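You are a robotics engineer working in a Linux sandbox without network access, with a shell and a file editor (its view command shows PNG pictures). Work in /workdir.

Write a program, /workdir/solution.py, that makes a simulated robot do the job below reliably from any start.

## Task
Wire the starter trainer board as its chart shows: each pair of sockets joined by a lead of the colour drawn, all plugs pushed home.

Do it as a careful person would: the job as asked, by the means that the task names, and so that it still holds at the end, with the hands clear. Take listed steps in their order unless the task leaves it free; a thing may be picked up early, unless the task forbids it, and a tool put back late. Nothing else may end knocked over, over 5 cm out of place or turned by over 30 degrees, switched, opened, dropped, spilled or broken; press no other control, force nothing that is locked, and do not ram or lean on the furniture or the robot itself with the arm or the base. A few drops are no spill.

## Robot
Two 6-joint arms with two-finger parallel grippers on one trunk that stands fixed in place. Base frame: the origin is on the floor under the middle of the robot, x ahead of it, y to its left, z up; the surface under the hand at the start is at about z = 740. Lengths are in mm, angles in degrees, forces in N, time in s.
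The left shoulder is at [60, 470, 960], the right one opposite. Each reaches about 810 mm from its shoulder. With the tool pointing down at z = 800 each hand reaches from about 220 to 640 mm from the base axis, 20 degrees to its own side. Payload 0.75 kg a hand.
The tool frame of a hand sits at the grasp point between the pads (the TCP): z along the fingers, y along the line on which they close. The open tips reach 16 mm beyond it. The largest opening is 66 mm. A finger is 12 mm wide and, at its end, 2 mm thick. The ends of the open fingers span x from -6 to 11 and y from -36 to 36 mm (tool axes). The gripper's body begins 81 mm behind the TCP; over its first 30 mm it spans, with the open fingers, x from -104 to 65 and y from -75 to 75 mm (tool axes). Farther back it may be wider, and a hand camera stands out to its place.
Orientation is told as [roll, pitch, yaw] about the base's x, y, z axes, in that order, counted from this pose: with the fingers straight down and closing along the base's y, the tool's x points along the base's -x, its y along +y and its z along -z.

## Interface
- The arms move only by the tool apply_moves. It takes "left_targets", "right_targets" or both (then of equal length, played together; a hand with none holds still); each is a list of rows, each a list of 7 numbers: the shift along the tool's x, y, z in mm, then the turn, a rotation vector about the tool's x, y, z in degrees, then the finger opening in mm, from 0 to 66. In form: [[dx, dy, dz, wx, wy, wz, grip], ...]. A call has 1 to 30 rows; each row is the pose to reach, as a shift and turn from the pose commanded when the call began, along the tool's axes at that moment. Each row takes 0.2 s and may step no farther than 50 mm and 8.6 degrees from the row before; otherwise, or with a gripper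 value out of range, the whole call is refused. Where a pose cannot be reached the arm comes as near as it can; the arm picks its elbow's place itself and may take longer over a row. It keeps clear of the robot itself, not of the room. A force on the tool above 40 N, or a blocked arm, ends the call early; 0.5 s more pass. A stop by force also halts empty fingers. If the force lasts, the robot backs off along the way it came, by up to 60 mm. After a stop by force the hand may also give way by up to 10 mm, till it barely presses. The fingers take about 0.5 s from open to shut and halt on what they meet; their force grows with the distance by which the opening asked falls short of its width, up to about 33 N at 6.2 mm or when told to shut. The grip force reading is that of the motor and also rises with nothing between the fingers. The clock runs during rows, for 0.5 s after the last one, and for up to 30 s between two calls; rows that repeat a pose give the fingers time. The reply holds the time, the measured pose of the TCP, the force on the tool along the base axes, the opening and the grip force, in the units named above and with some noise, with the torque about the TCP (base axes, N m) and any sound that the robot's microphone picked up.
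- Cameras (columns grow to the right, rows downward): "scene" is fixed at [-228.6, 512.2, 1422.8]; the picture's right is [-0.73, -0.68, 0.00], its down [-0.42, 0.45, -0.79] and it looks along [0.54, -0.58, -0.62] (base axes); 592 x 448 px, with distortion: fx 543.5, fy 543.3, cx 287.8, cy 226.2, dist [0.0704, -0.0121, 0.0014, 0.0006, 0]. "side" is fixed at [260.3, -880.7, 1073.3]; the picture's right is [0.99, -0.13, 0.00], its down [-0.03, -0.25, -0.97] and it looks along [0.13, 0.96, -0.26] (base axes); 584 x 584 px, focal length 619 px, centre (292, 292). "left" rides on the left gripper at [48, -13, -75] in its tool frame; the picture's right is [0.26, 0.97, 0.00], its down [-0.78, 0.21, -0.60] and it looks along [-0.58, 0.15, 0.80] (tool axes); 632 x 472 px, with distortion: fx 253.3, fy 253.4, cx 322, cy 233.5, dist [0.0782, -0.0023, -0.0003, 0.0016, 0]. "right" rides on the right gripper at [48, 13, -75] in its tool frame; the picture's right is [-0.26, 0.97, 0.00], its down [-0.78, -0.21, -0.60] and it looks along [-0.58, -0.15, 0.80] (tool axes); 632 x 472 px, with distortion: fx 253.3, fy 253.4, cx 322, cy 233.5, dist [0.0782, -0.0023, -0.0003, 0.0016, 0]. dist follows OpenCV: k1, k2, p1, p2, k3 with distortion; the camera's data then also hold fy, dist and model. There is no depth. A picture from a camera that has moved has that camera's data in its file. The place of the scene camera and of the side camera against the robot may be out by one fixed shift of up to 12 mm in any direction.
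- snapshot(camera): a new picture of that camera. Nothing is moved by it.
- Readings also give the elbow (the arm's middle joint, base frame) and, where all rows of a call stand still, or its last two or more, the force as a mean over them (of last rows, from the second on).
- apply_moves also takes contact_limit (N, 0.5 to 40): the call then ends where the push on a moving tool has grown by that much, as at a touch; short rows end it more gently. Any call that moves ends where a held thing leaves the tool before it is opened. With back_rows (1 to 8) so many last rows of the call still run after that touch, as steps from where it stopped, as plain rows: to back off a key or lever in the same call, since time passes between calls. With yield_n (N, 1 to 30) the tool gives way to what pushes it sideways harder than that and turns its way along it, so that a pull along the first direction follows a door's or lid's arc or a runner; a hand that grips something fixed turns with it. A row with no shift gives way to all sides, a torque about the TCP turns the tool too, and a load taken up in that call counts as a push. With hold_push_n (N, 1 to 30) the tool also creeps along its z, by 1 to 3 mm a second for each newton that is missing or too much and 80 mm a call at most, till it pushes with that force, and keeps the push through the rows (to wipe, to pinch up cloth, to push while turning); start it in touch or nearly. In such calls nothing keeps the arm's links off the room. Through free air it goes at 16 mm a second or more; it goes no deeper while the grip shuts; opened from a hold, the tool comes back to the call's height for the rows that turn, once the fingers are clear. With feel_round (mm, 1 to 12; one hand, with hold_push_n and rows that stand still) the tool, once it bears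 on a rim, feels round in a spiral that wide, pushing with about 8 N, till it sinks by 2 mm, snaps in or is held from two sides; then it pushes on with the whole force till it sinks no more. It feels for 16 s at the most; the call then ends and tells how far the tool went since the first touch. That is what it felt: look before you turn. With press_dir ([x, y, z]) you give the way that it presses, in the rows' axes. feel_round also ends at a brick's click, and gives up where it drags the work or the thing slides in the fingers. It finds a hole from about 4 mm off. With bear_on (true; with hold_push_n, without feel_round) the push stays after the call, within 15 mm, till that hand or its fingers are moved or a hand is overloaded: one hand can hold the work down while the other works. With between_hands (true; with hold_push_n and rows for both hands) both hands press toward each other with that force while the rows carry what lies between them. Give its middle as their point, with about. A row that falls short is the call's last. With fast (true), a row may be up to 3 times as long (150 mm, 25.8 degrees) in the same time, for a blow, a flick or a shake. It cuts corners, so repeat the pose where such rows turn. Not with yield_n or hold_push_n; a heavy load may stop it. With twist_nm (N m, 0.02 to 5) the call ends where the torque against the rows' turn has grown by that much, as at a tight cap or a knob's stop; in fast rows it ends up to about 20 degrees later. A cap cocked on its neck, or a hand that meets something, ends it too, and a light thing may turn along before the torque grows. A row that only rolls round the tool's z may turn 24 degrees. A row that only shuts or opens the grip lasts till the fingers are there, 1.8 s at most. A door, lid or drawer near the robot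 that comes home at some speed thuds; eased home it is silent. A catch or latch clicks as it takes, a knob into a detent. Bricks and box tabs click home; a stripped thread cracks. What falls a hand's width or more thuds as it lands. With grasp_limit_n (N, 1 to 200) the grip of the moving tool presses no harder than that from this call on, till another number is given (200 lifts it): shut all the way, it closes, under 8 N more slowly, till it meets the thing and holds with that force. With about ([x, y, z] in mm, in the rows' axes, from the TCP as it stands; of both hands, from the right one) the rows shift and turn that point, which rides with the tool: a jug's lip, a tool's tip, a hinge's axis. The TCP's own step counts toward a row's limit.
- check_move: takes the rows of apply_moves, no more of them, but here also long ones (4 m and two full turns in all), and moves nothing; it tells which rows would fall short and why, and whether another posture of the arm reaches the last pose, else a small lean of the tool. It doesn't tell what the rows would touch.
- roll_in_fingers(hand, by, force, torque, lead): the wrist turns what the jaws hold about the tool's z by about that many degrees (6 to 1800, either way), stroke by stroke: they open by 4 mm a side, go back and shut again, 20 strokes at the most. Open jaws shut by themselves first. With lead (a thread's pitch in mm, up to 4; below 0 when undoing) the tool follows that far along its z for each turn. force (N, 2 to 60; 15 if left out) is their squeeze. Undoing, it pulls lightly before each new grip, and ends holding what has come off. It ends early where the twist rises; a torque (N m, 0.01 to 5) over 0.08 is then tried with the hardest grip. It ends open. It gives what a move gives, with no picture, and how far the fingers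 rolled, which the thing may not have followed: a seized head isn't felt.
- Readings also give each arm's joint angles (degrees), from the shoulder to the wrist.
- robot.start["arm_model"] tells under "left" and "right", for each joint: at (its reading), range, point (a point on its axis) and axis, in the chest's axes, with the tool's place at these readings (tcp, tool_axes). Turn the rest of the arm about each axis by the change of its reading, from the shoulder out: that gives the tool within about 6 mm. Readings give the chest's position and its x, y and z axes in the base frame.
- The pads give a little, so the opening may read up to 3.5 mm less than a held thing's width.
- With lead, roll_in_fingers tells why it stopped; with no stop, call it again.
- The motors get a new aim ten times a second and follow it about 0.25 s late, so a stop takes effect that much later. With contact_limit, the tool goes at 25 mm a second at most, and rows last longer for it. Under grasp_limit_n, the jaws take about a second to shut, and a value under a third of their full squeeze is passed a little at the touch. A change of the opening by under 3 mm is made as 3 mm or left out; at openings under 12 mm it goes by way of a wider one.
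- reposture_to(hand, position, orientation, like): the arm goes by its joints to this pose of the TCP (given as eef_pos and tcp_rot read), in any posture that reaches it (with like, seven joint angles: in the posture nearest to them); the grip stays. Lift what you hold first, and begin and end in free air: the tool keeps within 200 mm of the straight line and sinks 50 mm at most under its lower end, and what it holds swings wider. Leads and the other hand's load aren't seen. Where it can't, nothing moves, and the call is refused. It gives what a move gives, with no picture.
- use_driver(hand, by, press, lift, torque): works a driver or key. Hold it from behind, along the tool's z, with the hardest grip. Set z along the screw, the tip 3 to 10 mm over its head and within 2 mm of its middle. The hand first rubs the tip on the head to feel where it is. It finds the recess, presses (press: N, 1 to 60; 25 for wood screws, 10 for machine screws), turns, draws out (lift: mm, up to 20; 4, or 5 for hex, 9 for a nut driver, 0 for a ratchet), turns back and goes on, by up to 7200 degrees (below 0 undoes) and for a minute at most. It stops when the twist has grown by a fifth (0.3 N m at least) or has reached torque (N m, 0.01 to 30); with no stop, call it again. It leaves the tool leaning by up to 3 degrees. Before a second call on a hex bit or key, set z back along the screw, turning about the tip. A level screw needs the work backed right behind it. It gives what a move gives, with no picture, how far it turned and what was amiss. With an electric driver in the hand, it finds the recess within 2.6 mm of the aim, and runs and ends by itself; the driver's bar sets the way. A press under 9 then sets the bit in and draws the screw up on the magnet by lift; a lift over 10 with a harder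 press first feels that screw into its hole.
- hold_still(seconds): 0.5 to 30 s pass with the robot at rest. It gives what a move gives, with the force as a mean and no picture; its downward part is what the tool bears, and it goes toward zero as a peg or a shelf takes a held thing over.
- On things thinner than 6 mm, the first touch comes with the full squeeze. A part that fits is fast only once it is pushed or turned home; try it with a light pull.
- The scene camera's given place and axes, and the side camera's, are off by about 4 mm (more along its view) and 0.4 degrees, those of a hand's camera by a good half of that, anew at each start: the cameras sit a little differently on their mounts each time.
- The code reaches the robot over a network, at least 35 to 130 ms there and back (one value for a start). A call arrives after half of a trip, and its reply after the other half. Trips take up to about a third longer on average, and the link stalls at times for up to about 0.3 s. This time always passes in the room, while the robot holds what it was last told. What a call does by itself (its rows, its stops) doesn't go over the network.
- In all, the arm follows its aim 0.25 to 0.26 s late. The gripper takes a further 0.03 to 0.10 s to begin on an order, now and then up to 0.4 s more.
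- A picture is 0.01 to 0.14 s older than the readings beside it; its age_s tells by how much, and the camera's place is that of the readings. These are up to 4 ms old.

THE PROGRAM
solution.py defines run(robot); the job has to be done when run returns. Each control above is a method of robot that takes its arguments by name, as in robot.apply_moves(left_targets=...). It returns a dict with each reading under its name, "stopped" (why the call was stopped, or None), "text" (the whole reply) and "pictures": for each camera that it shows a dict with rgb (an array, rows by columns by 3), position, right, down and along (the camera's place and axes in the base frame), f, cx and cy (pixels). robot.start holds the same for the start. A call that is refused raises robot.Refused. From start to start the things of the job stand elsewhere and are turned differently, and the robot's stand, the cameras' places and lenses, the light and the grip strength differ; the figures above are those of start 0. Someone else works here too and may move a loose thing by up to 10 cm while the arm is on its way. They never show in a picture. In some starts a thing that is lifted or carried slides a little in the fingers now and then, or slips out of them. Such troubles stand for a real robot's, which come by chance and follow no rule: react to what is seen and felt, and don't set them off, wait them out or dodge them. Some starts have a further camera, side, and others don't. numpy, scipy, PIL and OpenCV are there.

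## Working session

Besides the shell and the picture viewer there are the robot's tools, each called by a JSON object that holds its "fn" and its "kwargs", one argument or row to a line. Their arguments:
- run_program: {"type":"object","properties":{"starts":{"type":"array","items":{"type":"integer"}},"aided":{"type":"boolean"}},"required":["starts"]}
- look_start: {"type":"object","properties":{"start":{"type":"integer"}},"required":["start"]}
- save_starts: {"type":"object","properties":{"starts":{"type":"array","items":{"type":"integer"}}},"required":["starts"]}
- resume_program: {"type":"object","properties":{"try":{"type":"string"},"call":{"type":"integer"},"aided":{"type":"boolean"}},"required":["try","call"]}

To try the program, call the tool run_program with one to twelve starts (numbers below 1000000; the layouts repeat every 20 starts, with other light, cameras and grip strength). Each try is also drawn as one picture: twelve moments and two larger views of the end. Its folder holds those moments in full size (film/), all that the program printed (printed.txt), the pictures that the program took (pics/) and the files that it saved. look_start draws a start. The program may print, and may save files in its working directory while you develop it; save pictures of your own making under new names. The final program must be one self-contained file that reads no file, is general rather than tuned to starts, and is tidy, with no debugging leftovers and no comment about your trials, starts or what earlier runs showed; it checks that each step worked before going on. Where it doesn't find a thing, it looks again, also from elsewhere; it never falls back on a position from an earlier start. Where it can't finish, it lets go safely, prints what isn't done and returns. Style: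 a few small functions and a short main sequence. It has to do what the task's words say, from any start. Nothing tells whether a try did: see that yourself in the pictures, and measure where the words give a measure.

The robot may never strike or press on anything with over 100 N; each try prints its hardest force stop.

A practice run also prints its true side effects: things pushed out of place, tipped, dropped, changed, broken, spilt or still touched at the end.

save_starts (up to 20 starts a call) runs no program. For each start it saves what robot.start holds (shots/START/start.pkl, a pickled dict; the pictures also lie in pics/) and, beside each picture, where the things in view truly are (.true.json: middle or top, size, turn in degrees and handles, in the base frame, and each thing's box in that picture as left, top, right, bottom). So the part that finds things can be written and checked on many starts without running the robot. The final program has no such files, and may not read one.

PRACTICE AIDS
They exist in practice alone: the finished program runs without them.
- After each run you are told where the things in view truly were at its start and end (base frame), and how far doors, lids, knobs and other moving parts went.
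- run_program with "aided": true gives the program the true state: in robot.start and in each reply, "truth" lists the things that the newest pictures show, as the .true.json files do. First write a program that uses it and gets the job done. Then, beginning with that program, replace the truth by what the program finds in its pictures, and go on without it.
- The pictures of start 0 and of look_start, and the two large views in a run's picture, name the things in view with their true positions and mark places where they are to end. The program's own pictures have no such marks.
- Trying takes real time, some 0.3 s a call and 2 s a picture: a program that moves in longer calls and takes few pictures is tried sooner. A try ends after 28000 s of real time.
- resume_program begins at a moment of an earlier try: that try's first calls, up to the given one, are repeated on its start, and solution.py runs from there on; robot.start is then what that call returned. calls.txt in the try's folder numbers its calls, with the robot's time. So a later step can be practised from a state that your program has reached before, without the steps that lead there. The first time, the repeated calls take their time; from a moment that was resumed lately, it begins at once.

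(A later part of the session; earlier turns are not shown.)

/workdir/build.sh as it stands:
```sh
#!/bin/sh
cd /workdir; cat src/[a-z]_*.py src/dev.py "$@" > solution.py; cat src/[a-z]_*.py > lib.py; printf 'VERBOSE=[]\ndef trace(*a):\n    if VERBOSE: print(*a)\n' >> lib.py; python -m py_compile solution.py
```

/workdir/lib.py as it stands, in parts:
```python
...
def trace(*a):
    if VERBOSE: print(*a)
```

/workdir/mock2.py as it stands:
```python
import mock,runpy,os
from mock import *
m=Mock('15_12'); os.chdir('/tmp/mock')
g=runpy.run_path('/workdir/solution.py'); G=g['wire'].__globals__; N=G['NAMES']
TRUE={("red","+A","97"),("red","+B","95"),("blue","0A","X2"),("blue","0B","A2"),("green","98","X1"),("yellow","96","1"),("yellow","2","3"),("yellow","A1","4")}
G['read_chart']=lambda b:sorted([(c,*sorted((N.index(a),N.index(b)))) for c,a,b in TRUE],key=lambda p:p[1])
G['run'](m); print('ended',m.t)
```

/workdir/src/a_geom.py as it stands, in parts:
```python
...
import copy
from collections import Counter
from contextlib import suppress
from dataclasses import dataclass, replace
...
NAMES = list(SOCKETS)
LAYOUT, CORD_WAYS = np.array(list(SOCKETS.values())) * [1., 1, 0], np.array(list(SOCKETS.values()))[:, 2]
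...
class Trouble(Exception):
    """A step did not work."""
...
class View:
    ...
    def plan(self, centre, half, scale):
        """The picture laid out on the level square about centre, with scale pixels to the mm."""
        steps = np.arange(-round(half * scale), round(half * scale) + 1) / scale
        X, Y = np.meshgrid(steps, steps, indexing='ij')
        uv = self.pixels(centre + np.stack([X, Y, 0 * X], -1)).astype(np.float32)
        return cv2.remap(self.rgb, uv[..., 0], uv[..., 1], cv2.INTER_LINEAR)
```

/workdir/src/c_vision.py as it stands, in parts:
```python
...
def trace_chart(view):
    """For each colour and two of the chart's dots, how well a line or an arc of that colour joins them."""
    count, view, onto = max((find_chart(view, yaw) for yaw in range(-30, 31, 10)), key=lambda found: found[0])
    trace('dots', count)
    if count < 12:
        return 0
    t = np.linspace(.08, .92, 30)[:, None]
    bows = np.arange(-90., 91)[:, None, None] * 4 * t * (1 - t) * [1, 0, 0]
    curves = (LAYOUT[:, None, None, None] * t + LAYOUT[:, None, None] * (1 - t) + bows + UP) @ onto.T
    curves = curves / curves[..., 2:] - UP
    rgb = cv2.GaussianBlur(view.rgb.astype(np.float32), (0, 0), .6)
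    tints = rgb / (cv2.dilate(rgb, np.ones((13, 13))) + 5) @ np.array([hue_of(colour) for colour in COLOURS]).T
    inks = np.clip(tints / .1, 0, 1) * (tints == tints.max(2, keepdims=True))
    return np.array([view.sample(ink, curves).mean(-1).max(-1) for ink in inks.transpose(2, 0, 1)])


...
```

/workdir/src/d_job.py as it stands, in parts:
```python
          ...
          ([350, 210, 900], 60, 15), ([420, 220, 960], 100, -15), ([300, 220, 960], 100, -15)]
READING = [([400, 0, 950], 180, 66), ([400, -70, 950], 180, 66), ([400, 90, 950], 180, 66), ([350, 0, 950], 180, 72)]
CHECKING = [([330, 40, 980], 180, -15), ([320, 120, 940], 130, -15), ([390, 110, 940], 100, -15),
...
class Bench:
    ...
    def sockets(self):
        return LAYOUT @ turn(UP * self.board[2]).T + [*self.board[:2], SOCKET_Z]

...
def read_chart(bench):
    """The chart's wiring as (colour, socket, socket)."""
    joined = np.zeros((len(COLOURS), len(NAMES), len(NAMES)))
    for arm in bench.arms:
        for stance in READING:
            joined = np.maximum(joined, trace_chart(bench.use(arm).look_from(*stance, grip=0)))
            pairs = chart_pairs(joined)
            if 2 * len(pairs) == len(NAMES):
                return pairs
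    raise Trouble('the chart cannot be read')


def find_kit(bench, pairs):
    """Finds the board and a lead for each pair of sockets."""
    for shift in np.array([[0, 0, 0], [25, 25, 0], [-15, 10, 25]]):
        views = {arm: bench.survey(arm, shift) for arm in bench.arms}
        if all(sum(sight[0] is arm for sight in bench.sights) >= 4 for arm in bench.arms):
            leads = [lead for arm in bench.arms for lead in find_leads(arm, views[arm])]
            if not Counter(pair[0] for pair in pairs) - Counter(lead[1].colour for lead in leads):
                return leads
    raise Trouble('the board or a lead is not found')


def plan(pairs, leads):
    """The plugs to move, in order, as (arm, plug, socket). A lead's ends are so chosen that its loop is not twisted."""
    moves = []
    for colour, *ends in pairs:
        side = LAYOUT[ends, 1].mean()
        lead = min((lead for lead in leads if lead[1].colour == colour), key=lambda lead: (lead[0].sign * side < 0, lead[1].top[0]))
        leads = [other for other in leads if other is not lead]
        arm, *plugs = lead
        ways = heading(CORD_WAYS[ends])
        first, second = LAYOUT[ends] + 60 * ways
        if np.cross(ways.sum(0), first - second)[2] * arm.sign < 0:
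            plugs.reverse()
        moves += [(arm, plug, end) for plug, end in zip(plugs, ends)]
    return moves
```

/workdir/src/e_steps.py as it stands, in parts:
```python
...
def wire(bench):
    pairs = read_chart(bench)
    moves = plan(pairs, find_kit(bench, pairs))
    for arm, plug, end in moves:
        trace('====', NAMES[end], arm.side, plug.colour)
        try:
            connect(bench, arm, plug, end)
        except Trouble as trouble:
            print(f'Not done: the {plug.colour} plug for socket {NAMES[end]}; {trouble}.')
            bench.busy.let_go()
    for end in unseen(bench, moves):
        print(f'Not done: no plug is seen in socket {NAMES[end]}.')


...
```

View /workdir/v/a.png

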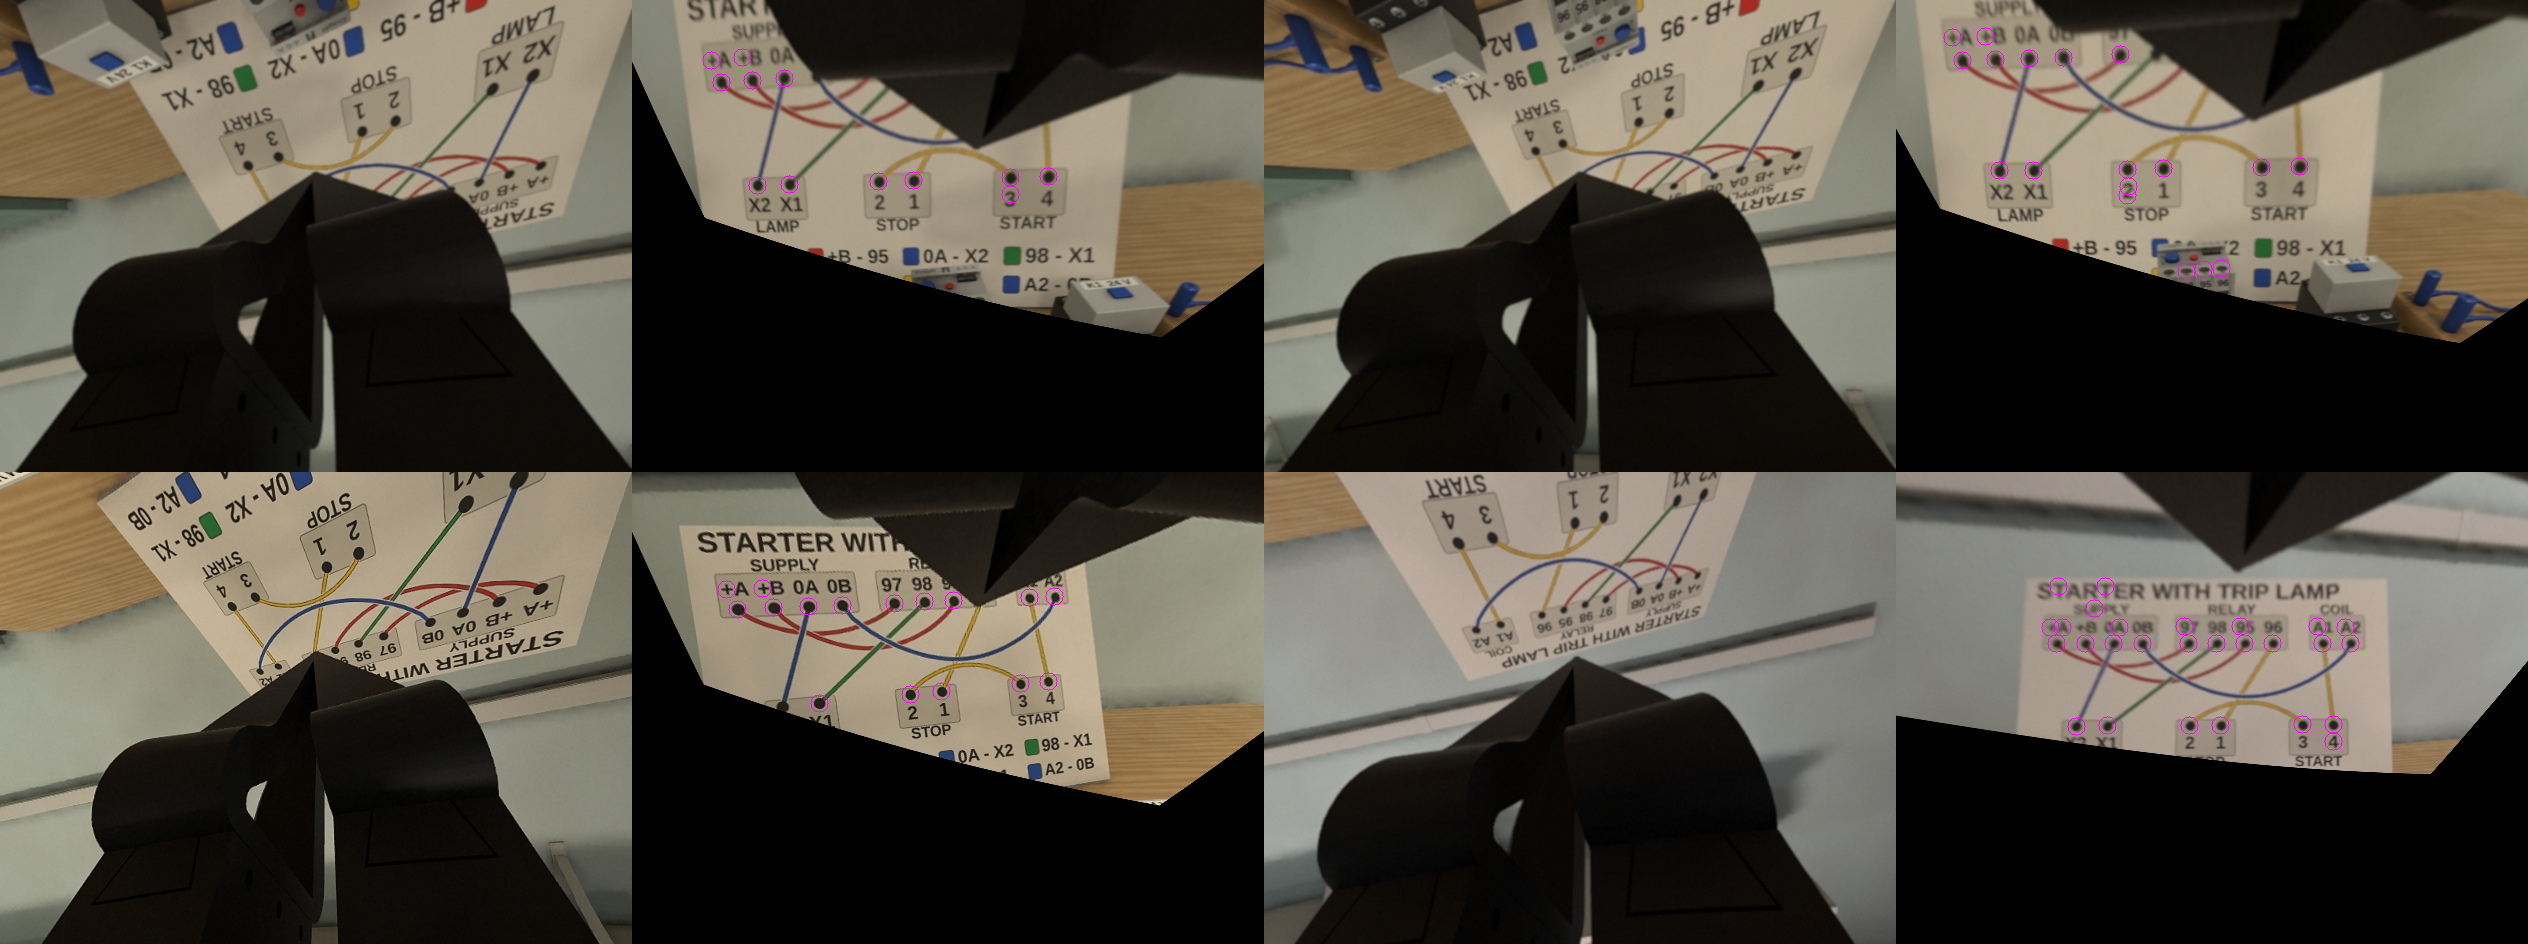

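```bash
cd /workdir; python - <<'E'
s=open('src/c_vision.py').read()
s=s.replace("range(-30, 31, 10)","range(-35, 36, 5)").replace("tints / .1,","tints / .07,")
open('src/c_vision.py','w').write(s)
s=open('src/d_job.py').read()
s=s.replace("READING = [([400, 0, 950], 180, 66), ([400, -70, 950], 180, 66), ([400, 90, 950], 180, 66), ([350, 0, 950], 180, 72)]",
"READING = [([390, 0, 950], 180, 68), ([380, 80, 950], 180, 74), ([400, -60, 950], 180, 62), ([340, 0, 960], 180, 72)]")
s=s.replace("    for arm in bench.arms:\n        for stance in READING:","    for arm in bench.arms[::-1]:\n        for stance in READING:")
s=s.replace('''def find_kit(bench, pairs):
    """Finds the board and a lead for each pair of sockets."""''','''def find_kit(bench):
    """Finds the board and the leads, calibrating the arms on the way."""''')
s=s.replace("if not Counter(pair[0] for pair in pairs) - Counter(lead[1].colour for lead in leads):","if 2 * len(leads) >= len(NAMES):")
s=s.replace('''        side = LAYOUT[ends, 1].mean()
        lead = min((lead for lead in leads if lead[1].colour == colour), key=lambda lead: (lead[0].sign * side < 0, lead[1].top[0]))
''','''        side, fitting = LAYOUT[ends, 1].mean(), [lead for lead in leads if lead[1].colour == colour]
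        if not fitting:
            raise Trouble(f'a {colour} lead is missing')
        lead = min(fitting, key=lambda lead: (lead[0].sign * side < 0, lead[1].top[0]))
''')
open('src/d_job.py','w').write(s)
s=open('src/a_geom.py').read()
s=s.replace("from collections import Counter\n","")
open('src/a_geom.py','w').write(s)
s=open('src/e_steps.py').read()
s=s.replace('''    pairs = read_chart(bench)
    moves = plan(pairs, find_kit(bench, pairs))
''','''    leads = find_kit(bench)
    moves = plan(read_chart(bench), leads)
''')
open('src/e_steps.py','w').write(s)
E
./build.sh; cat > stats.py <<'E'
import re,glob,collections,sys
T=collections.defaultdict(list); F=sorted(f for r in sys.argv[1:] for f in glob.glob(f'runs/{int(r):03d}_*/trace.txt'))
F=[f for f in F if '====' in open(f).read()]
for f in F:
    cur=None
    for l in open(f):
        m=re.search(r'==== (\S+)',l)
        if m: cur=[0,'',None]; T[m[1]].append(cur)
        elif cur:
            if ' hop ' in l: cur[0]+=1
            if ' push ' in l and l.strip().endswith('True') and not cur[1].strip('T'): cur[1]+=re.search(r't(\d+)',l.split('push')[1])[1]
            if ' press ' in l and l.strip().endswith('True') and 'p' not in cur[1]: cur[1]+='p'+l.split('press ')[1].split()[0]
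            if 'offset' in l: cur[2]=l.split('offset ')[1].split()[0]
            if 'TROUBLE' in l: cur[1]+='T'
            if 'NO SNAP' in l: cur[1]+='X'
print('   ',' '.join(f.split('start')[1].split('/')[0].ljust(11) for f in F))
for k,v in T.items(): print(k.ljust(3),' '.join(f'{a}/{b}/{c}'.ljust(11) for a,b,c in v))
for f in F:
    for l in open(f):
        if '] check [' in l: print(f[5:17],re.sub(r'np.float64|[()]','',l.split('check')[1]).strip())
E
python stats.py 17; grep -h -A16 "NO SNAP" runs/017_*/trace.txt | cut -c1-170
```

```text
    107         110         111         114         116         117         119        
1   1/T20/-45   1/TT18/-45  1/T16/-45   1/TT18/-45  1/T16/-45   1/T16/-45   1/T18/-45  
96  1/20/-45    1/18/-45    1/18/-45    1/20/-45    1/18/-45    1/18/-45    1/18/-45   
4   2/18/45     4/18/45     1/18/45     1/18/45     2/18/45     2/16/45     1/18/45    
A1  1/18/-45    1/23/-45    1/18/-45    1/16/-45    1/20/-45    1/18/-45    1/18/-45   
0B  2/12/60     3/Xp12/90   1/23/90     1/12/60     1/16/60     1/16/60     1/20/60    
A2  2/18/-45    1/16/-45    2/20/90     1/18/90     1/18/90     1/16/-45    1/18/90    
3   1/16/45     2/18/45     1/16/45     1/16/45     1/16/45     1/18/45     1/16/45    
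2   1/18/-45    1/18/-45    1/16/-45    1/18/-45    1/16/-45    1/12/-45    1/16/-45   
97  1/18/-60    1/18/-60    1/23/-60    1/23/-60    1/16/-60    1/18/-60    1/18/-45   
+A  1/18/-90    1/16/-90    1/16/-90    1/16/-90    1/16/-90    1/16/-90    1/18/-90   
95  1/18/-45    1/18/-45    1/18/-45    1/16/-45    1/16/-45    1/18/-45    1/16/-45   
+B  1/20/-120   1/18/-120   2/20/-120   1/23/-120   1/18/-120   1/16/-120   2/20/-120  
X2  1/18/45     1/20/45     1/16/45     1/23/45     1/18/45     1/26/45     1/23/45    
0A  1/16/-45    1/18/-45    1/18/-45    1/16/-45    1/16/-45    1/18/-45    1/18/-45   
X1  1/18/60     3/18/45     1/16/45     1/18/45     3/16/45     1/18/45     1/18/60    
98  1/20/45     1/23/45     1/16/45     1/18/45     1/18/45     2/16/45     2/Xp20/45  
017_start107 [0.71, 0.64, 0.65, 0.6, 0.53, 0.65, 0.71, 0.76, 0.66, 0.73, 0.65, 0.71, 0.73, 0.56, 0.71, 0.64]
017_start110 [0.7, 0.62, 0.69, 0.59, 0.46, 0.65, 0.7, 0.73, 0.62, 0.62, 0.63, 0.68, 0.71, 0.56, 0.74, 0.58]
017_start111 [0.76, 0.65, 0.71, 0.64, 0.58, 0.72, 0.71, 0.77, 0.69, 0.78, 0.7, 0.76, 0.73, 0.64, 0.76, 0.63]
017_start114 [0.8, 0.63, 0.73, 0.68, 0.55, 0.69, 0.74, 0.8, 0.7, 0.65, 0.7, 0.72, 0.72, 0.6, 0.76, 0.71]
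017_start116 [0.72, 0.63, 0.71, 0.62, 0.62, 0.67, 0.71, 0.77, 0.67, 0.65, 0.66, 0.71, 0.7, 0.54, 0.73, 0.67]
017_start117 [0.73, 0.54, 0.71, 0.67, 0.55, 0.75, 0.74, 0.78, 0.68, 0.58, 0.67, 0.68, 0.71, 0.57, 0.77, 0.65]
017_start119 [0.74, 0.54, 0.71, 0.68, 0.61, 0.77, 0.72, 0.77, 0.66, 0.63, 0.63, 0.64, 0.69, 0.57, 0.72, 0.61]
[263 370s] NO SNAP
[271 386s] locate [377.19  69.19 809.7 ] [ 0.1  -0.13  0.99] foot [-1.7   1.15  0.13] boot -57 score 0.49
[275 390s] settle 3 [ 0.29 -0.56  1.12]
[277 392s] press 6 [0.36 0.11 2.21] [4.9, -6.8, 16.0] False
[278 393s] press 6 [0.26 0.3  1.81] [1.9, -1.0, 16.1] False
[279 394s] press 12 [ 0.15  1.61 -1.99] [3.0, -2.1, 15.8] True
[280 395s] press 16 [ 0.25  2.12 -2.69] [-9.7, 14.1, 20.6] True
[281 398s] ==== A2 right blue
[285 405s] locate [ 439.24 -214.62  791.92] [-0.09 -0.03  1.  ] foot [-0.03 -1.76  0.06] boot 66 score 0.83
[286 405s] offset -45
[288 412s] locate [ 438.32 -215.57  791.32] [-0.11 -0.06  0.99] foot [-0.43 -0.03 -0.51] boot 63 score 0.64
[289 414s] settle 0 [-0.03  0.72 -1.42]
[290 415s] closed 10.4 [ 0.66  0.29 -1.38]
[294 429s] held 10.5 [-1.16 -1.54 -2.11] tip [11.55 -0.56 42.09] [-1.   -0.56 -0.66] score 0.51
[297 432s] settle 2 [-0.41 -0.15 -3.59]
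[299 434s] hop 0 ring [-0.54 -0.39  0.  ] pushed [-0.62 -0.03 -3.83]
[300 435s] push t12 [-0.65 -0.5  -8.24] [0.9, 0.3, 7.3] 33.0 False
--
[512 750s] NO SNAP
[520 765s] locate [376.15 -13.8  810.08] [-0.02  0.01  1.  ] foot [-0.18  0.37  0.09] boot 66 score 0.53
[523 768s] settle 2 [ 0.37 -0.37 -5.88]
[525 770s] press 6 [ 0.48 -0.62  1.3 ] [-3.4, -4.2, 14.2] False
[526 771s] press 6 [ 0.38 -0.4   1.22] [3.6, 3.3, 16.4] False
[527 772s] press 12 [ 0.08 -0.51  1.1 ] [7.4, 10.8, 16.0] False
[528 773s] press 16 [ 0.08 -0.4   1.12] [-8.5, -13.9, 19.6] False
[529 774s] press 20 [ 0.47 -1.32 -0.8 ] [-0.8, -2.7, 25.1] True
[530 775s] press 24 [ 0.68 -1.22 -0.9 ] [1.9, 1.2, 32.0] True
[557 812s] check [np.float64(0.74), np.float64(0.54), np.float64(0.71), np.float64(0.68), np.float64(0.61), np.float64(0.77), np.float64(0.72), np.float64(0.77), np.float
[559 817s] real time 1305.901822566986
```

View /workdir/runs/017_start110/film.png

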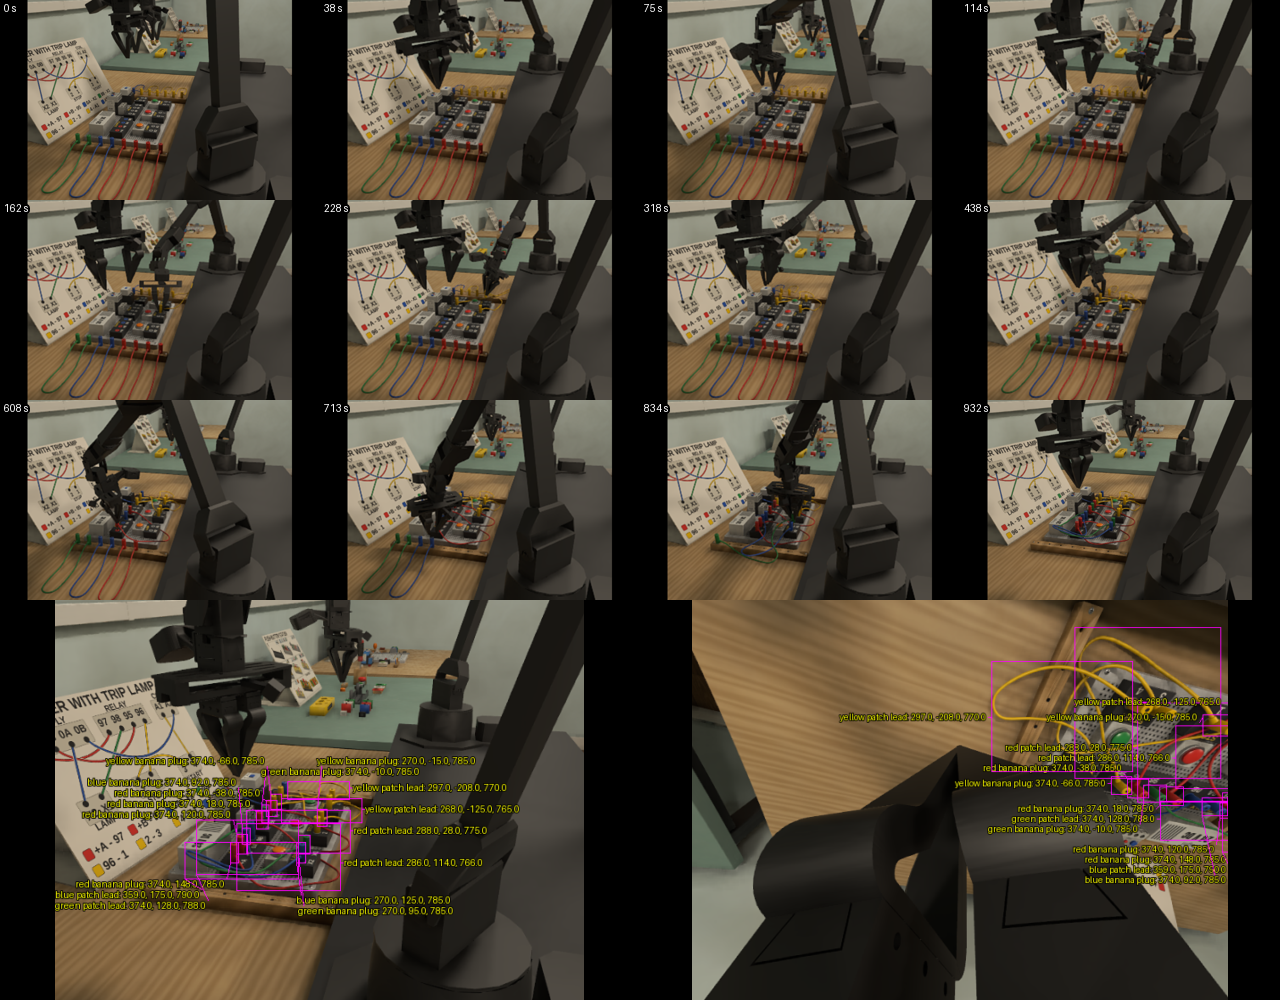

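```bash
cd /workdir; python mock2.py | tail -1; grep -c offset /tmp/mock/trace.txt
```

```text
ended 558.199999999993
18
```

{"fn": "run_program", "kwargs": {
  "starts": [200,201,202,203,204,205,206,208,209,212,213,218]
}}

```text
start 200: the program ran to its end; ended at 839 s after 556 calls; force stops 0; side effects: none; picture: runs/018_start200/film.png
truly, at the start (base frame, mm): red patch lead middle [237.0, 323.0, 750.0]; red banana plug middle [219.0, 220.0, 769.0], turned 180.0 degrees; red banana plug middle [255.0, 220.0, 769.0], turned 180.0 degrees; red patch lead middle [309.0, 323.0, 750.0]; red banana plug middle [291.0, 220.0, 769.0], turned 180.0 degrees; red banana plug middle [327.0, 220.0, 769.0], turned 180.0 degrees; blue patch lead middle [381.0, 323.0, 750.0]; blue banana plug middle [363.0, 220.0, 769.0], turned 180.0 degrees; blue banana plug middle [399.0, 220.0, 769.0], turned 180.0 degrees; green patch lead middle [453.0, 323.0, 750.0]; green banana plug middle [435.0, 220.0, 769.0], turned 180.0 degrees; green banana plug middle [471.0, 220.0, 769.0], turned 180.0 degrees; yellow patch lead middle [237.0, -323.0, 750.0]; yellow banana plug middle [219.0, -220.0, 769.0], turned 0.0 degrees; yellow banana plug middle [255.0, -220.0, 769.0], turned 0.0 degrees; yellow patch lead middle [309.0, -323.0, 750.0]
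truly, at the end (base frame, mm): red patch lead middle [281.0, 104.0, 766.0]; red banana plug middle [374.0, 18.0, 785.0], turned -91.0 degrees; red banana plug middle [374.0, 148.0, 785.0], turned -125.0 degrees; red patch lead middle [287.0, 28.0, 778.0]; red banana plug middle [374.0, -38.0, 785.0], turned -72.0 degrees; red banana plug middle [374.0, 120.0, 785.0], turned -34.0 degrees; blue patch lead middle [359.0, 186.0, 782.0]; blue banana plug middle [270.0, 125.0, 785.0], turned 159.0 degrees; blue banana plug middle [374.0, 92.0, 785.0], turned -151.0 degrees; green patch lead middle [369.0, 130.0, 779.0]; green banana plug middle [270.0, 95.0, 785.0], turned 120.0 degrees; green banana plug middle [374.0, -10.0, 785.0], turned 153.0 degrees; yellow patch lead middle [267.0, -125.0, 765.0]; yellow banana plug middle [270.0, -15.0, 785.0], turned -31.0 degrees; yellow banana plug middle [374.0, -66.0, 785.0], turned -48.0 degrees; yellow patch lead middle [297.0, -207.0, 770.0]

start 201: the program ran to its end; ended at 843 s after 547 calls; force stops 0; side effects: none; picture: runs/018_start201/film.png
truly, at the start (base frame, mm): red patch lead middle [237.0, 323.0, 750.0]; red banana plug middle [219.0, 220.0, 769.0], turned -180.0 degrees; red banana plug middle [255.0, 220.0, 769.0], turned 180.0 degrees; red patch lead middle [309.0, 323.0, 750.0]; red banana plug middle [291.0, 220.0, 769.0], turned -180.0 degrees; red banana plug middle [327.0, 220.0, 769.0], turned 180.0 degrees; blue patch lead middle [381.0, 323.0, 750.0]; blue banana plug middle [363.0, 220.0, 769.0], turned -180.0 degrees; blue banana plug middle [399.0, 220.0, 769.0], turned 180.0 degrees; green patch lead middle [453.0, 323.0, 750.0]; green banana plug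 middle [435.0, 220.0, 769.0], turned -180.0 degrees; green banana plug middle [471.0, 220.0, 769.0], turned 180.0 degrees; yellow patch lead middle [237.0, -323.0, 750.0]; yellow banana plug middle [219.0, -220.0, 769.0], turned 0.0 degrees; yellow banana plug middle [255.0, -220.0, 769.0], turned 0.0 degrees; yellow patch lead middle [309.0, -323.0, 750.0]
truly, at the end (base frame, mm): red patch lead middle [286.0, 110.0, 766.0]; red banana plug middle [374.0, 18.0, 785.0], turned -89.0 degrees; red banana plug middle [374.0, 148.0, 785.0], turned -140.0 degrees; red patch lead middle [288.0, 28.0, 776.0]; red banana plug middle [374.0, -38.0, 785.0], turned -72.0 degrees; red banana plug middle [374.0, 120.0, 785.0], turned -30.0 degrees; blue patch lead middle [360.0, 178.0, 786.0]; blue banana plug middle [270.0, 125.0, 785.0], turned 155.0 degrees; blue banana plug middle [374.0, 92.0, 785.0], turned -150.0 degrees; green patch lead middle [370.0, 130.0, 784.0]; green banana plug middle [270.0, 95.0, 785.0], turned 122.0 degrees; green banana plug middle [374.0, -10.0, 785.0], turned 150.0 degrees; yellow patch lead middle [271.0, -128.0, 766.0]; yellow banana plug middle [270.0, -15.0, 785.0], turned -18.0 degrees; yellow banana plug middle [374.0, -66.0, 785.0], turned -47.0 degrees; yellow patch lead middle [299.0, -207.0, 771.0]
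500 ('NO SNAP',)

start 202: the program ran to its end; ended at 815 s after 560 calls; force stops 0; side effects: none; picture: runs/018_start202/film.png
truly, at the start (base frame, mm): red patch lead middle [237.0, 323.0, 750.0]; red banana plug middle [219.0, 220.0, 769.0], turned 180.0 degrees; red banana plug middle [255.0, 220.0, 769.0], turned 180.0 degrees; red patch lead middle [309.0, 323.0, 750.0]; red banana plug middle [291.0, 220.0, 769.0], turned 180.0 degrees; red banana plug middle [327.0, 220.0, 769.0], turned 180.0 degrees; blue patch lead middle [381.0, 323.0, 750.0]; blue banana plug middle [363.0, 220.0, 769.0], turned 180.0 degrees; blue banana plug middle [399.0, 220.0, 769.0], turned 180.0 degrees; green patch lead middle [453.0, 323.0, 750.0]; green banana plug middle [435.0, 220.0, 769.0], turned 180.0 degrees; green banana plug middle [471.0, 220.0, 769.0], turned 180.0 degrees; yellow patch lead middle [237.0, -323.0, 750.0]; yellow banana plug middle [219.0, -220.0, 769.0], turned 0.0 degrees; yellow banana plug middle [255.0, -220.0, 769.0], turned 0.0 degrees; yellow patch lead middle [309.0, -323.0, 750.0]
truly, at the end (base frame, mm): red patch lead middle [290.0, 113.0, 766.0]; red banana plug middle [374.0, 18.0, 785.0], turned -91.0 degrees; red banana plug middle [374.0, 148.0, 785.0], turned -151.0 degrees; red patch lead middle [292.0, 24.0, 779.0]; red banana plug middle [374.0, -38.0, 785.0], turned -60.0 degrees; red banana plug middle [374.0, 120.0, 785.0], turned -27.0 degrees; blue patch lead middle [360.0, 175.0, 786.0]; blue banana plug middle [270.0, 125.0, 786.0], turned 158.0 degrees; blue banana plug middle [374.0, 92.0, 785.0], turned -150.0 degrees; green patch lead middle [369.0, 131.0, 786.0]; green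 banana plug middle [270.0, 95.0, 785.0], turned 128.0 degrees; green banana plug middle [374.0, -10.0, 785.0], turned 158.0 degrees; yellow patch lead middle [260.0, -118.0, 765.0]; yellow banana plug middle [270.0, -15.0, 785.0], turned -48.0 degrees; yellow banana plug middle [374.0, -66.0, 785.0], turned -48.0 degrees; yellow patch lead middle [300.0, -206.0, 770.0]
448 ('NO SNAP',)

start 203: the program ran to its end; ended at 830 s after 540 calls; force stops 0; side effects: none; picture: runs/018_start203/film.png
truly, at the start (base frame, mm): red patch lead middle [237.0, 323.0, 750.0]; red banana plug middle [219.0, 220.0, 769.0], turned -180.0 degrees; red banana plug middle [255.0, 220.0, 769.0], turned 180.0 degrees; red patch lead middle [309.0, 323.0, 750.0]; red banana plug middle [291.0, 220.0, 769.0], turned -180.0 degrees; red banana plug middle [327.0, 220.0, 769.0], turned 180.0 degrees; blue patch lead middle [381.0, 323.0, 750.0]; blue banana plug middle [363.0, 220.0, 769.0], turned -180.0 degrees; blue banana plug middle [399.0, 220.0, 769.0], turned 180.0 degrees; green patch lead middle [453.0, 323.0, 750.0]; green banana plug middle [435.0, 220.0, 769.0], turned -180.0 degrees; green banana plug middle [471.0, 220.0, 769.0], turned 180.0 degrees; yellow patch lead middle [237.0, -323.0, 750.0]; yellow banana plug middle [219.0, -220.0, 769.0], turned 0.0 degrees; yellow banana plug middle [255.0, -220.0, 769.0], turned 0.0 degrees; yellow patch lead middle [309.0, -323.0, 750.0]
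truly, at the end (base frame, mm): red patch lead middle [282.0, 105.0, 766.0]; red banana plug middle [374.0, 18.0, 785.0], turned -88.0 degrees; red banana plug middle [374.0, 148.0, 785.0], turned -128.0 degrees; red patch lead middle [288.0, 29.0, 775.0]; red banana plug middle [374.0, -38.0, 785.0], turned -79.0 degrees; red banana plug middle [374.0, 120.0, 785.0], turned -29.0 degrees; blue patch lead middle [358.0, 186.0, 785.0]; blue banana plug middle [270.0, 125.0, 786.0], turned 158.0 degrees; blue banana plug middle [374.0, 92.0, 785.0], turned -150.0 degrees; green patch lead middle [368.0, 131.0, 781.0]; green banana plug middle [270.0, 95.0, 785.0], turned 128.0 degrees; green banana plug middle [374.0, -10.0, 785.0], turned 160.0 degrees; yellow patch lead middle [270.0, -127.0, 766.0]; yellow banana plug middle [270.0, -15.0, 785.0], turned -22.0 degrees; yellow banana plug middle [374.0, -66.0, 785.0], turned -55.0 degrees; yellow patch lead middle [299.0, -206.0, 771.0]
418 ('NO SNAP',)

start 204: the program did not end by itself; ended at 75 s after 42 calls; force stops 0; side effects: none; picture: runs/018_start204/film.png
truly, at the start (base frame, mm): red patch lead middle [237.0, 323.0, 750.0]; red banana plug middle [219.0, 220.0, 769.0], turned 180.0 degrees; red banana plug middle [255.0, 220.0, 769.0], turned 180.0 degrees; red patch lead middle [309.0, 323.0, 750.0]; red banana plug middle [291.0, 220.0, 769.0], turned 180.0 degrees; red banana plug middle [327.0, 220.0, 769.0], turned 180.0 degrees; blue patch lead middle [381.0, 323.0, 750.0]; blue banana plug middle [363.0, 220.0, 769.0], turned 180.0 degrees; blue banana plug middle [399.0, 220.0, 769.0], turned 180.0 degrees; green patch lead middle [453.0, 323.0, 750.0];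 green banana plug middle [435.0, 220.0, 769.0], turned 180.0 degrees; green banana plug middle [471.0, 220.0, 769.0], turned 180.0 degrees; yellow patch lead middle [237.0, -323.0, 750.0]; yellow banana plug middle [219.0, -220.0, 769.0], turned 0.0 degrees; yellow banana plug middle [255.0, -220.0, 769.0], turned 0.0 degrees; yellow patch lead middle [309.0, -323.0, 750.0]
truly, at the end (base frame, mm): red patch lead middle [237.0, 323.0, 750.0]; red banana plug middle [219.0, 220.0, 769.0], turned 180.0 degrees; red banana plug middle [255.0, 220.0, 769.0], turned 180.0 degrees; red patch lead middle [309.0, 323.0, 750.0]; red banana plug middle [291.0, 220.0, 769.0], turned 180.0 degrees; red banana plug middle [327.0, 220.0, 769.0], turned 180.0 degrees; blue patch lead middle [381.0, 323.0, 750.0]; green patch lead middle [453.0, 323.0, 750.0]; green banana plug middle [435.0, 220.0, 769.0], turned 180.0 degrees; green banana plug middle [471.0, 220.0, 769.0], turned 180.0 degrees; yellow patch lead middle [237.0, -323.0, 750.0]; yellow banana plug middle [219.0, -220.0, 769.0], turned 0.0 degrees; yellow banana plug middle [255.0, -220.0, 769.0], turned 0.0 degrees; yellow patch lead middle [309.0, -323.0, 750.0]; yellow banana plug middle [291.0, -220.0, 769.0], turned 0.0 degrees; yellow banana plug middle [327.0, -220.0, 769.0], turned 0.0 degrees

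start 205: the program ran to its end; ended at 809 s after 520 calls; force stops 0; side effects: none; picture: runs/018_start205/film.png
truly, at the start (base frame, mm): red patch lead middle [237.0, 323.0, 750.0]; red banana plug middle [219.0, 220.0, 769.0], turned 180.0 degrees; red banana plug middle [255.0, 220.0, 769.0], turned 180.0 degrees; red patch lead middle [309.0, 323.0, 750.0]; red banana plug middle [291.0, 220.0, 769.0], turned 180.0 degrees; red banana plug middle [327.0, 220.0, 769.0], turned 180.0 degrees; blue patch lead middle [381.0, 323.0, 750.0]; blue banana plug middle [363.0, 220.0, 769.0], turned 180.0 degrees; blue banana plug middle [399.0, 220.0, 769.0], turned 180.0 degrees; green patch lead middle [453.0, 323.0, 750.0]; green banana plug middle [435.0, 220.0, 769.0], turned 180.0 degrees; green banana plug middle [471.0, 220.0, 769.0], turned 180.0 degrees; yellow patch lead middle [237.0, -323.0, 750.0]; yellow banana plug middle [219.0, -220.0, 769.0], turned 0.0 degrees; yellow banana plug middle [255.0, -220.0, 769.0], turned 0.0 degrees; yellow patch lead middle [309.0, -323.0, 750.0]
truly, at the end (base frame, mm): red patch lead middle [282.0, 109.0, 766.0]; red banana plug middle [374.0, 18.0, 785.0], turned -102.0 degrees; red banana plug middle [374.0, 148.0, 785.0], turned -126.0 degrees; red patch lead middle [288.0, 28.0, 778.0]; red banana plug middle [374.0, -38.0, 785.0], turned -72.0 degrees; red banana plug middle [374.0, 120.0, 785.0], turned -32.0 degrees; blue patch lead middle [358.0, 183.0, 783.0]; blue banana plug middle [270.0, 125.0, 785.0], turned 158.0 degrees; blue banana plug middle [374.0, 92.0, 785.0], turned -150.0 degrees; green patch lead middle [372.0, 128.0, 779.0]; green banana plug middle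 [270.0, 95.0, 785.0], turned 121.0 degrees; green banana plug middle [374.0, -10.0, 785.0], turned 153.0 degrees; yellow patch lead middle [266.0, -124.0, 766.0]; yellow banana plug middle [270.0, -15.0, 785.0], turned -34.0 degrees; yellow banana plug middle [374.0, -66.0, 785.0], turned -47.0 degrees; yellow patch lead middle [298.0, -207.0, 770.0]

start 206: the program ran to its end; ended at 853 s after 539 calls; force stops 0; side effects: none; picture: runs/018_start206/film.png
truly, at the start (base frame, mm): red patch lead middle [237.0, 323.0, 750.0]; red banana plug middle [219.0, 220.0, 769.0], turned 180.0 degrees; red banana plug middle [255.0, 220.0, 769.0], turned 180.0 degrees; red patch lead middle [309.0, 323.0, 750.0]; red banana plug middle [291.0, 220.0, 769.0], turned 180.0 degrees; red banana plug middle [327.0, 220.0, 769.0], turned 180.0 degrees; blue patch lead middle [381.0, 323.0, 750.0]; blue banana plug middle [363.0, 220.0, 769.0], turned 180.0 degrees; blue banana plug middle [399.0, 220.0, 769.0], turned 180.0 degrees; green patch lead middle [453.0, 323.0, 750.0]; green banana plug middle [435.0, 220.0, 769.0], turned 180.0 degrees; green banana plug middle [471.0, 220.0, 769.0], turned 180.0 degrees; yellow patch lead middle [237.0, -323.0, 750.0]; yellow banana plug middle [219.0, -220.0, 769.0], turned 0.0 degrees; yellow banana plug middle [255.0, -220.0, 769.0], turned 0.0 degrees; yellow patch lead middle [309.0, -323.0, 750.0]
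truly, at the end (base frame, mm): red patch lead middle [280.0, 106.0, 765.0]; red banana plug middle [374.0, 18.0, 785.0], turned -101.0 degrees; red banana plug middle [374.0, 148.0, 785.0], turned -123.0 degrees; red patch lead middle [288.0, 29.0, 775.0]; red banana plug middle [374.0, -38.0, 785.0], turned -76.0 degrees; red banana plug middle [374.0, 120.0, 785.0], turned -30.0 degrees; blue patch lead middle [357.0, 186.0, 779.0]; blue banana plug middle [270.0, 125.0, 785.0], turned 156.0 degrees; blue banana plug middle [374.0, 92.0, 785.0], turned -150.0 degrees; green patch lead middle [371.0, 128.0, 773.0]; green banana plug middle [270.0, 95.0, 785.0], turned 130.0 degrees; green banana plug middle [374.0, -10.0, 785.0], turned 149.0 degrees; yellow patch lead middle [260.0, -119.0, 765.0]; yellow banana plug middle [270.0, -15.0, 785.0], turned -46.0 degrees; yellow banana plug middle [374.0, -66.0, 785.0], turned -48.0 degrees; yellow patch lead middle [297.0, -209.0, 770.0]

start 208: the program ran to its end; ended at 777 s after 522 calls; force stops 0; side effects: none; picture: runs/018_start208/film.png
truly, at the start (base frame, mm): red patch lead middle [237.0, 323.0, 750.0]; red banana plug middle [219.0, 220.0, 769.0], turned 180.0 degrees; red banana plug middle [255.0, 220.0, 769.0], turned 180.0 degrees; red patch lead middle [309.0, 323.0, 750.0]; red banana plug middle [291.0, 220.0, 769.0], turned 180.0 degrees; red banana plug middle [327.0, 220.0, 769.0], turned 180.0 degrees; blue patch lead middle [381.0, 323.0, 750.0]; blue banana plug middle [363.0, 220.0, 769.0], turned 180.0 degrees; blue banana plug middle [399.0, 220.0, 769.0], turned 180.0 degrees; green patch lead middle [453.0, 323.0, 750.0]; green banana plug middle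 [435.0, 220.0, 769.0], turned 180.0 degrees; green banana plug middle [471.0, 220.0, 769.0], turned 180.0 degrees; yellow patch lead middle [237.0, -323.0, 750.0]; yellow banana plug middle [219.0, -220.0, 769.0], turned 0.0 degrees; yellow banana plug middle [255.0, -220.0, 769.0], turned 0.0 degrees; yellow patch lead middle [309.0, -323.0, 750.0]
truly, at the end (base frame, mm): red patch lead middle [281.0, 109.0, 765.0]; red banana plug middle [374.0, 18.0, 785.0], turned -105.0 degrees; red banana plug middle [374.0, 148.0, 785.0], turned -125.0 degrees; red patch lead middle [287.0, 28.0, 777.0]; red banana plug middle [374.0, -38.0, 785.0], turned -74.0 degrees; red banana plug middle [374.0, 120.0, 785.0], turned -32.0 degrees; blue patch lead middle [357.0, 188.0, 781.0]; blue banana plug middle [270.0, 125.0, 785.0], turned 157.0 degrees; blue banana plug middle [374.0, 92.0, 785.0], turned -149.0 degrees; green patch lead middle [371.0, 129.0, 778.0]; green banana plug middle [270.0, 95.0, 785.0], turned 125.0 degrees; green banana plug middle [374.0, -10.0, 785.0], turned 150.0 degrees; yellow patch lead middle [264.0, -122.0, 766.0]; yellow banana plug middle [270.0, -15.0, 785.0], turned -37.0 degrees; yellow banana plug middle [374.0, -66.0, 785.0], turned -49.0 degrees; yellow patch lead middle [299.0, -207.0, 770.0]

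start 209: the program ran to its end; ended at 829 s after 542 calls; force stops 0; side effects: none; picture: runs/018_start209/film.png
truly, at the start (base frame, mm): red patch lead middle [237.0, 323.0, 750.0]; red banana plug middle [219.0, 220.0, 769.0], turned 180.0 degrees; red banana plug middle [255.0, 220.0, 769.0], turned 180.0 degrees; red patch lead middle [309.0, 323.0, 750.0]; red banana plug middle [291.0, 220.0, 769.0], turned 180.0 degrees; red banana plug middle [327.0, 220.0, 769.0], turned 180.0 degrees; blue patch lead middle [381.0, 323.0, 750.0]; blue banana plug middle [363.0, 220.0, 769.0], turned 180.0 degrees; blue banana plug middle [399.0, 220.0, 769.0], turned 180.0 degrees; green patch lead middle [453.0, 323.0, 750.0]; green banana plug middle [435.0, 220.0, 769.0], turned 180.0 degrees; green banana plug middle [471.0, 220.0, 769.0], turned 180.0 degrees; yellow patch lead middle [237.0, -323.0, 750.0]; yellow banana plug middle [219.0, -220.0, 769.0], turned 0.0 degrees; yellow banana plug middle [255.0, -220.0, 769.0], turned 0.0 degrees; yellow patch lead middle [309.0, -323.0, 750.0]
truly, at the end (base frame, mm): red patch lead middle [278.0, 96.0, 771.0]; red banana plug middle [374.0, 18.0, 785.0], turned -85.0 degrees; red banana plug middle [374.0, 148.0, 785.0], turned -120.0 degrees; red patch lead middle [289.0, 29.0, 778.0]; red banana plug middle [374.0, -38.0, 785.0], turned -75.0 degrees; red banana plug middle [374.0, 120.0, 785.0], turned -32.0 degrees; blue patch lead middle [359.0, 186.0, 781.0]; blue banana plug middle [270.0, 125.0, 785.0], turned 154.0 degrees; blue banana plug middle [374.0, 92.0, 785.0], turned -149.0 degrees; green patch lead middle [369.0, 129.0, 778.0]; green banana plug middle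 [270.0, 95.0, 785.0], turned 123.0 degrees; green banana plug middle [374.0, -10.0, 785.0], turned 149.0 degrees; yellow patch lead middle [271.0, -128.0, 766.0]; yellow banana plug middle [270.0, -15.0, 785.0], turned -18.0 degrees; yellow banana plug middle [374.0, -66.0, 785.0], turned -46.0 degrees; yellow patch lead middle [299.0, -207.0, 771.0]

start 212: the program ran to its end; ended at 824 s after 536 calls; force stops 0; side effects: none; picture: runs/018_start212/film.png
truly, at the start (base frame, mm): red patch lead middle [237.0, 323.0, 750.0]; red banana plug middle [219.0, 220.0, 769.0], turned 180.0 degrees; red banana plug middle [255.0, 220.0, 769.0], turned 180.0 degrees; red patch lead middle [309.0, 323.0, 750.0]; red banana plug middle [291.0, 220.0, 769.0], turned 180.0 degrees; red banana plug middle [327.0, 220.0, 769.0], turned 180.0 degrees; blue patch lead middle [381.0, 323.0, 750.0]; blue banana plug middle [363.0, 220.0, 769.0], turned 180.0 degrees; blue banana plug middle [399.0, 220.0, 769.0], turned 180.0 degrees; green patch lead middle [453.0, 323.0, 750.0]; green banana plug middle [435.0, 220.0, 769.0], turned 180.0 degrees; green banana plug middle [471.0, 220.0, 769.0], turned 180.0 degrees; yellow patch lead middle [237.0, -323.0, 750.0]; yellow banana plug middle [219.0, -220.0, 769.0], turned 0.0 degrees; yellow banana plug middle [255.0, -220.0, 769.0], turned 0.0 degrees; yellow patch lead middle [309.0, -323.0, 750.0]
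truly, at the end (base frame, mm): red patch lead middle [281.0, 103.0, 766.0]; red banana plug middle [374.0, 18.0, 785.0], turned -87.0 degrees; red banana plug middle [374.0, 148.0, 785.0], turned -125.0 degrees; red patch lead middle [288.0, 28.0, 776.0]; red banana plug middle [374.0, -38.0, 785.0], turned -74.0 degrees; red banana plug middle [374.0, 120.0, 785.0], turned -32.0 degrees; blue patch lead middle [357.0, 186.0, 782.0]; blue banana plug middle [270.0, 125.0, 785.0], turned 160.0 degrees; blue banana plug middle [374.0, 92.0, 785.0], turned -149.0 degrees; green patch lead middle [368.0, 131.0, 779.0]; green banana plug middle [270.0, 95.0, 785.0], turned 124.0 degrees; green banana plug middle [374.0, -10.0, 785.0], turned 156.0 degrees; yellow patch lead middle [267.0, -125.0, 765.0]; yellow banana plug middle [270.0, -15.0, 785.0], turned -31.0 degrees; yellow banana plug middle [374.0, -66.0, 785.0], turned -46.0 degrees; yellow patch lead middle [297.0, -207.0, 770.0]
411 ('NO SNAP',)

start 213: the program ran to its end; ended at 776 s after 518 calls; force stops 0; side effects: none; picture: runs/018_start213/film.png
truly, at the start (base frame, mm): red patch lead middle [237.0, 323.0, 750.0]; red banana plug middle [219.0, 220.0, 769.0], turned -180.0 degrees; red banana plug middle [255.0, 220.0, 769.0], turned 180.0 degrees; red patch lead middle [309.0, 323.0, 750.0]; red banana plug middle [291.0, 220.0, 769.0], turned -180.0 degrees; red banana plug middle [327.0, 220.0, 769.0], turned 180.0 degrees; blue patch lead middle [381.0, 323.0, 750.0]; blue banana plug middle [363.0, 220.0, 769.0], turned -180.0 degrees; blue banana plug middle [399.0, 220.0, 769.0], turned 180.0 degrees; green patch lead middle [453.0, 323.0, 750.0]; green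 banana plug middle [435.0, 220.0, 769.0], turned -180.0 degrees; green banana plug middle [471.0, 220.0, 769.0], turned 180.0 degrees; yellow patch lead middle [237.0, -323.0, 750.0]; yellow banana plug middle [219.0, -220.0, 769.0], turned 0.0 degrees; yellow banana plug middle [255.0, -220.0, 769.0], turned 0.0 degrees; yellow patch lead middle [309.0, -323.0, 750.0]
truly, at the end (base frame, mm): red patch lead middle [290.0, 117.0, 766.0]; red banana plug middle [374.0, 18.0, 785.0], turned -109.0 degrees; red banana plug middle [374.0, 148.0, 785.0], turned -153.0 degrees; red patch lead middle [287.0, 28.0, 777.0]; red banana plug middle [374.0, -38.0, 785.0], turned -74.0 degrees; red banana plug middle [374.0, 120.0, 785.0], turned -32.0 degrees; blue patch lead middle [359.0, 174.0, 788.0]; blue banana plug middle [270.0, 125.0, 785.0], turned 157.0 degrees; blue banana plug middle [374.0, 92.0, 785.0], turned -148.0 degrees; green patch lead middle [371.0, 130.0, 787.0]; green banana plug middle [270.0, 95.0, 785.0], turned 124.0 degrees; green banana plug middle [374.0, -10.0, 785.0], turned 154.0 degrees; yellow patch lead middle [267.0, -124.0, 766.0]; yellow banana plug middle [270.0, -15.0, 785.0], turned -31.0 degrees; yellow banana plug middle [374.0, -66.0, 785.0], turned -49.0 degrees; yellow patch lead middle [298.0, -207.0, 770.0]

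start 218: the program ran to its end; ended at 802 s after 540 calls; force stops 0; side effects: none; picture: runs/018_start218/film.png
truly, at the start (base frame, mm): red patch lead middle [237.0, 323.0, 750.0]; red banana plug middle [219.0, 220.0, 769.0], turned 180.0 degrees; red banana plug middle [255.0, 220.0, 769.0], turned 180.0 degrees; red patch lead middle [309.0, 323.0, 750.0]; red banana plug middle [291.0, 220.0, 769.0], turned 180.0 degrees; red banana plug middle [327.0, 220.0, 769.0], turned 180.0 degrees; blue patch lead middle [381.0, 323.0, 750.0]; blue banana plug middle [363.0, 220.0, 769.0], turned 180.0 degrees; blue banana plug middle [399.0, 220.0, 769.0], turned 180.0 degrees; green patch lead middle [453.0, 323.0, 750.0]; green banana plug middle [435.0, 220.0, 769.0], turned 180.0 degrees; green banana plug middle [471.0, 220.0, 769.0], turned 180.0 degrees; yellow patch lead middle [237.0, -323.0, 750.0]; yellow banana plug middle [219.0, -220.0, 769.0], turned 0.0 degrees; yellow banana plug middle [255.0, -220.0, 769.0], turned 0.0 degrees; yellow patch lead middle [309.0, -323.0, 750.0]
truly, at the end (base frame, mm): red patch lead middle [281.0, 104.0, 766.0]; red banana plug middle [374.0, 18.0, 785.0], turned -91.0 degrees; red banana plug middle [374.0, 148.0, 785.0], turned -125.0 degrees; red patch lead middle [288.0, 28.0, 777.0]; red banana plug middle [374.0, -38.0, 785.0], turned -74.0 degrees; red banana plug middle [374.0, 120.0, 785.0], turned -30.0 degrees; blue patch lead middle [359.0, 184.0, 783.0]; blue banana plug middle [270.0, 125.0, 785.0], turned 158.0 degrees; blue banana plug middle [374.0, 92.0, 785.0], turned -151.0 degrees; green patch lead middle [369.0, 130.0, 780.0]; green banana plug middle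 [270.0, 95.0, 785.0], turned 122.0 degrees; green banana plug middle [374.0, -10.0, 785.0], turned 157.0 degrees; yellow patch lead middle [266.0, -124.0, 766.0]; yellow banana plug middle [270.0, -15.0, 785.0], turned -33.0 degrees; yellow banana plug middle [374.0, -66.0, 785.0], turned -47.0 degrees; yellow patch lead middle [298.0, -207.0, 770.0]
```

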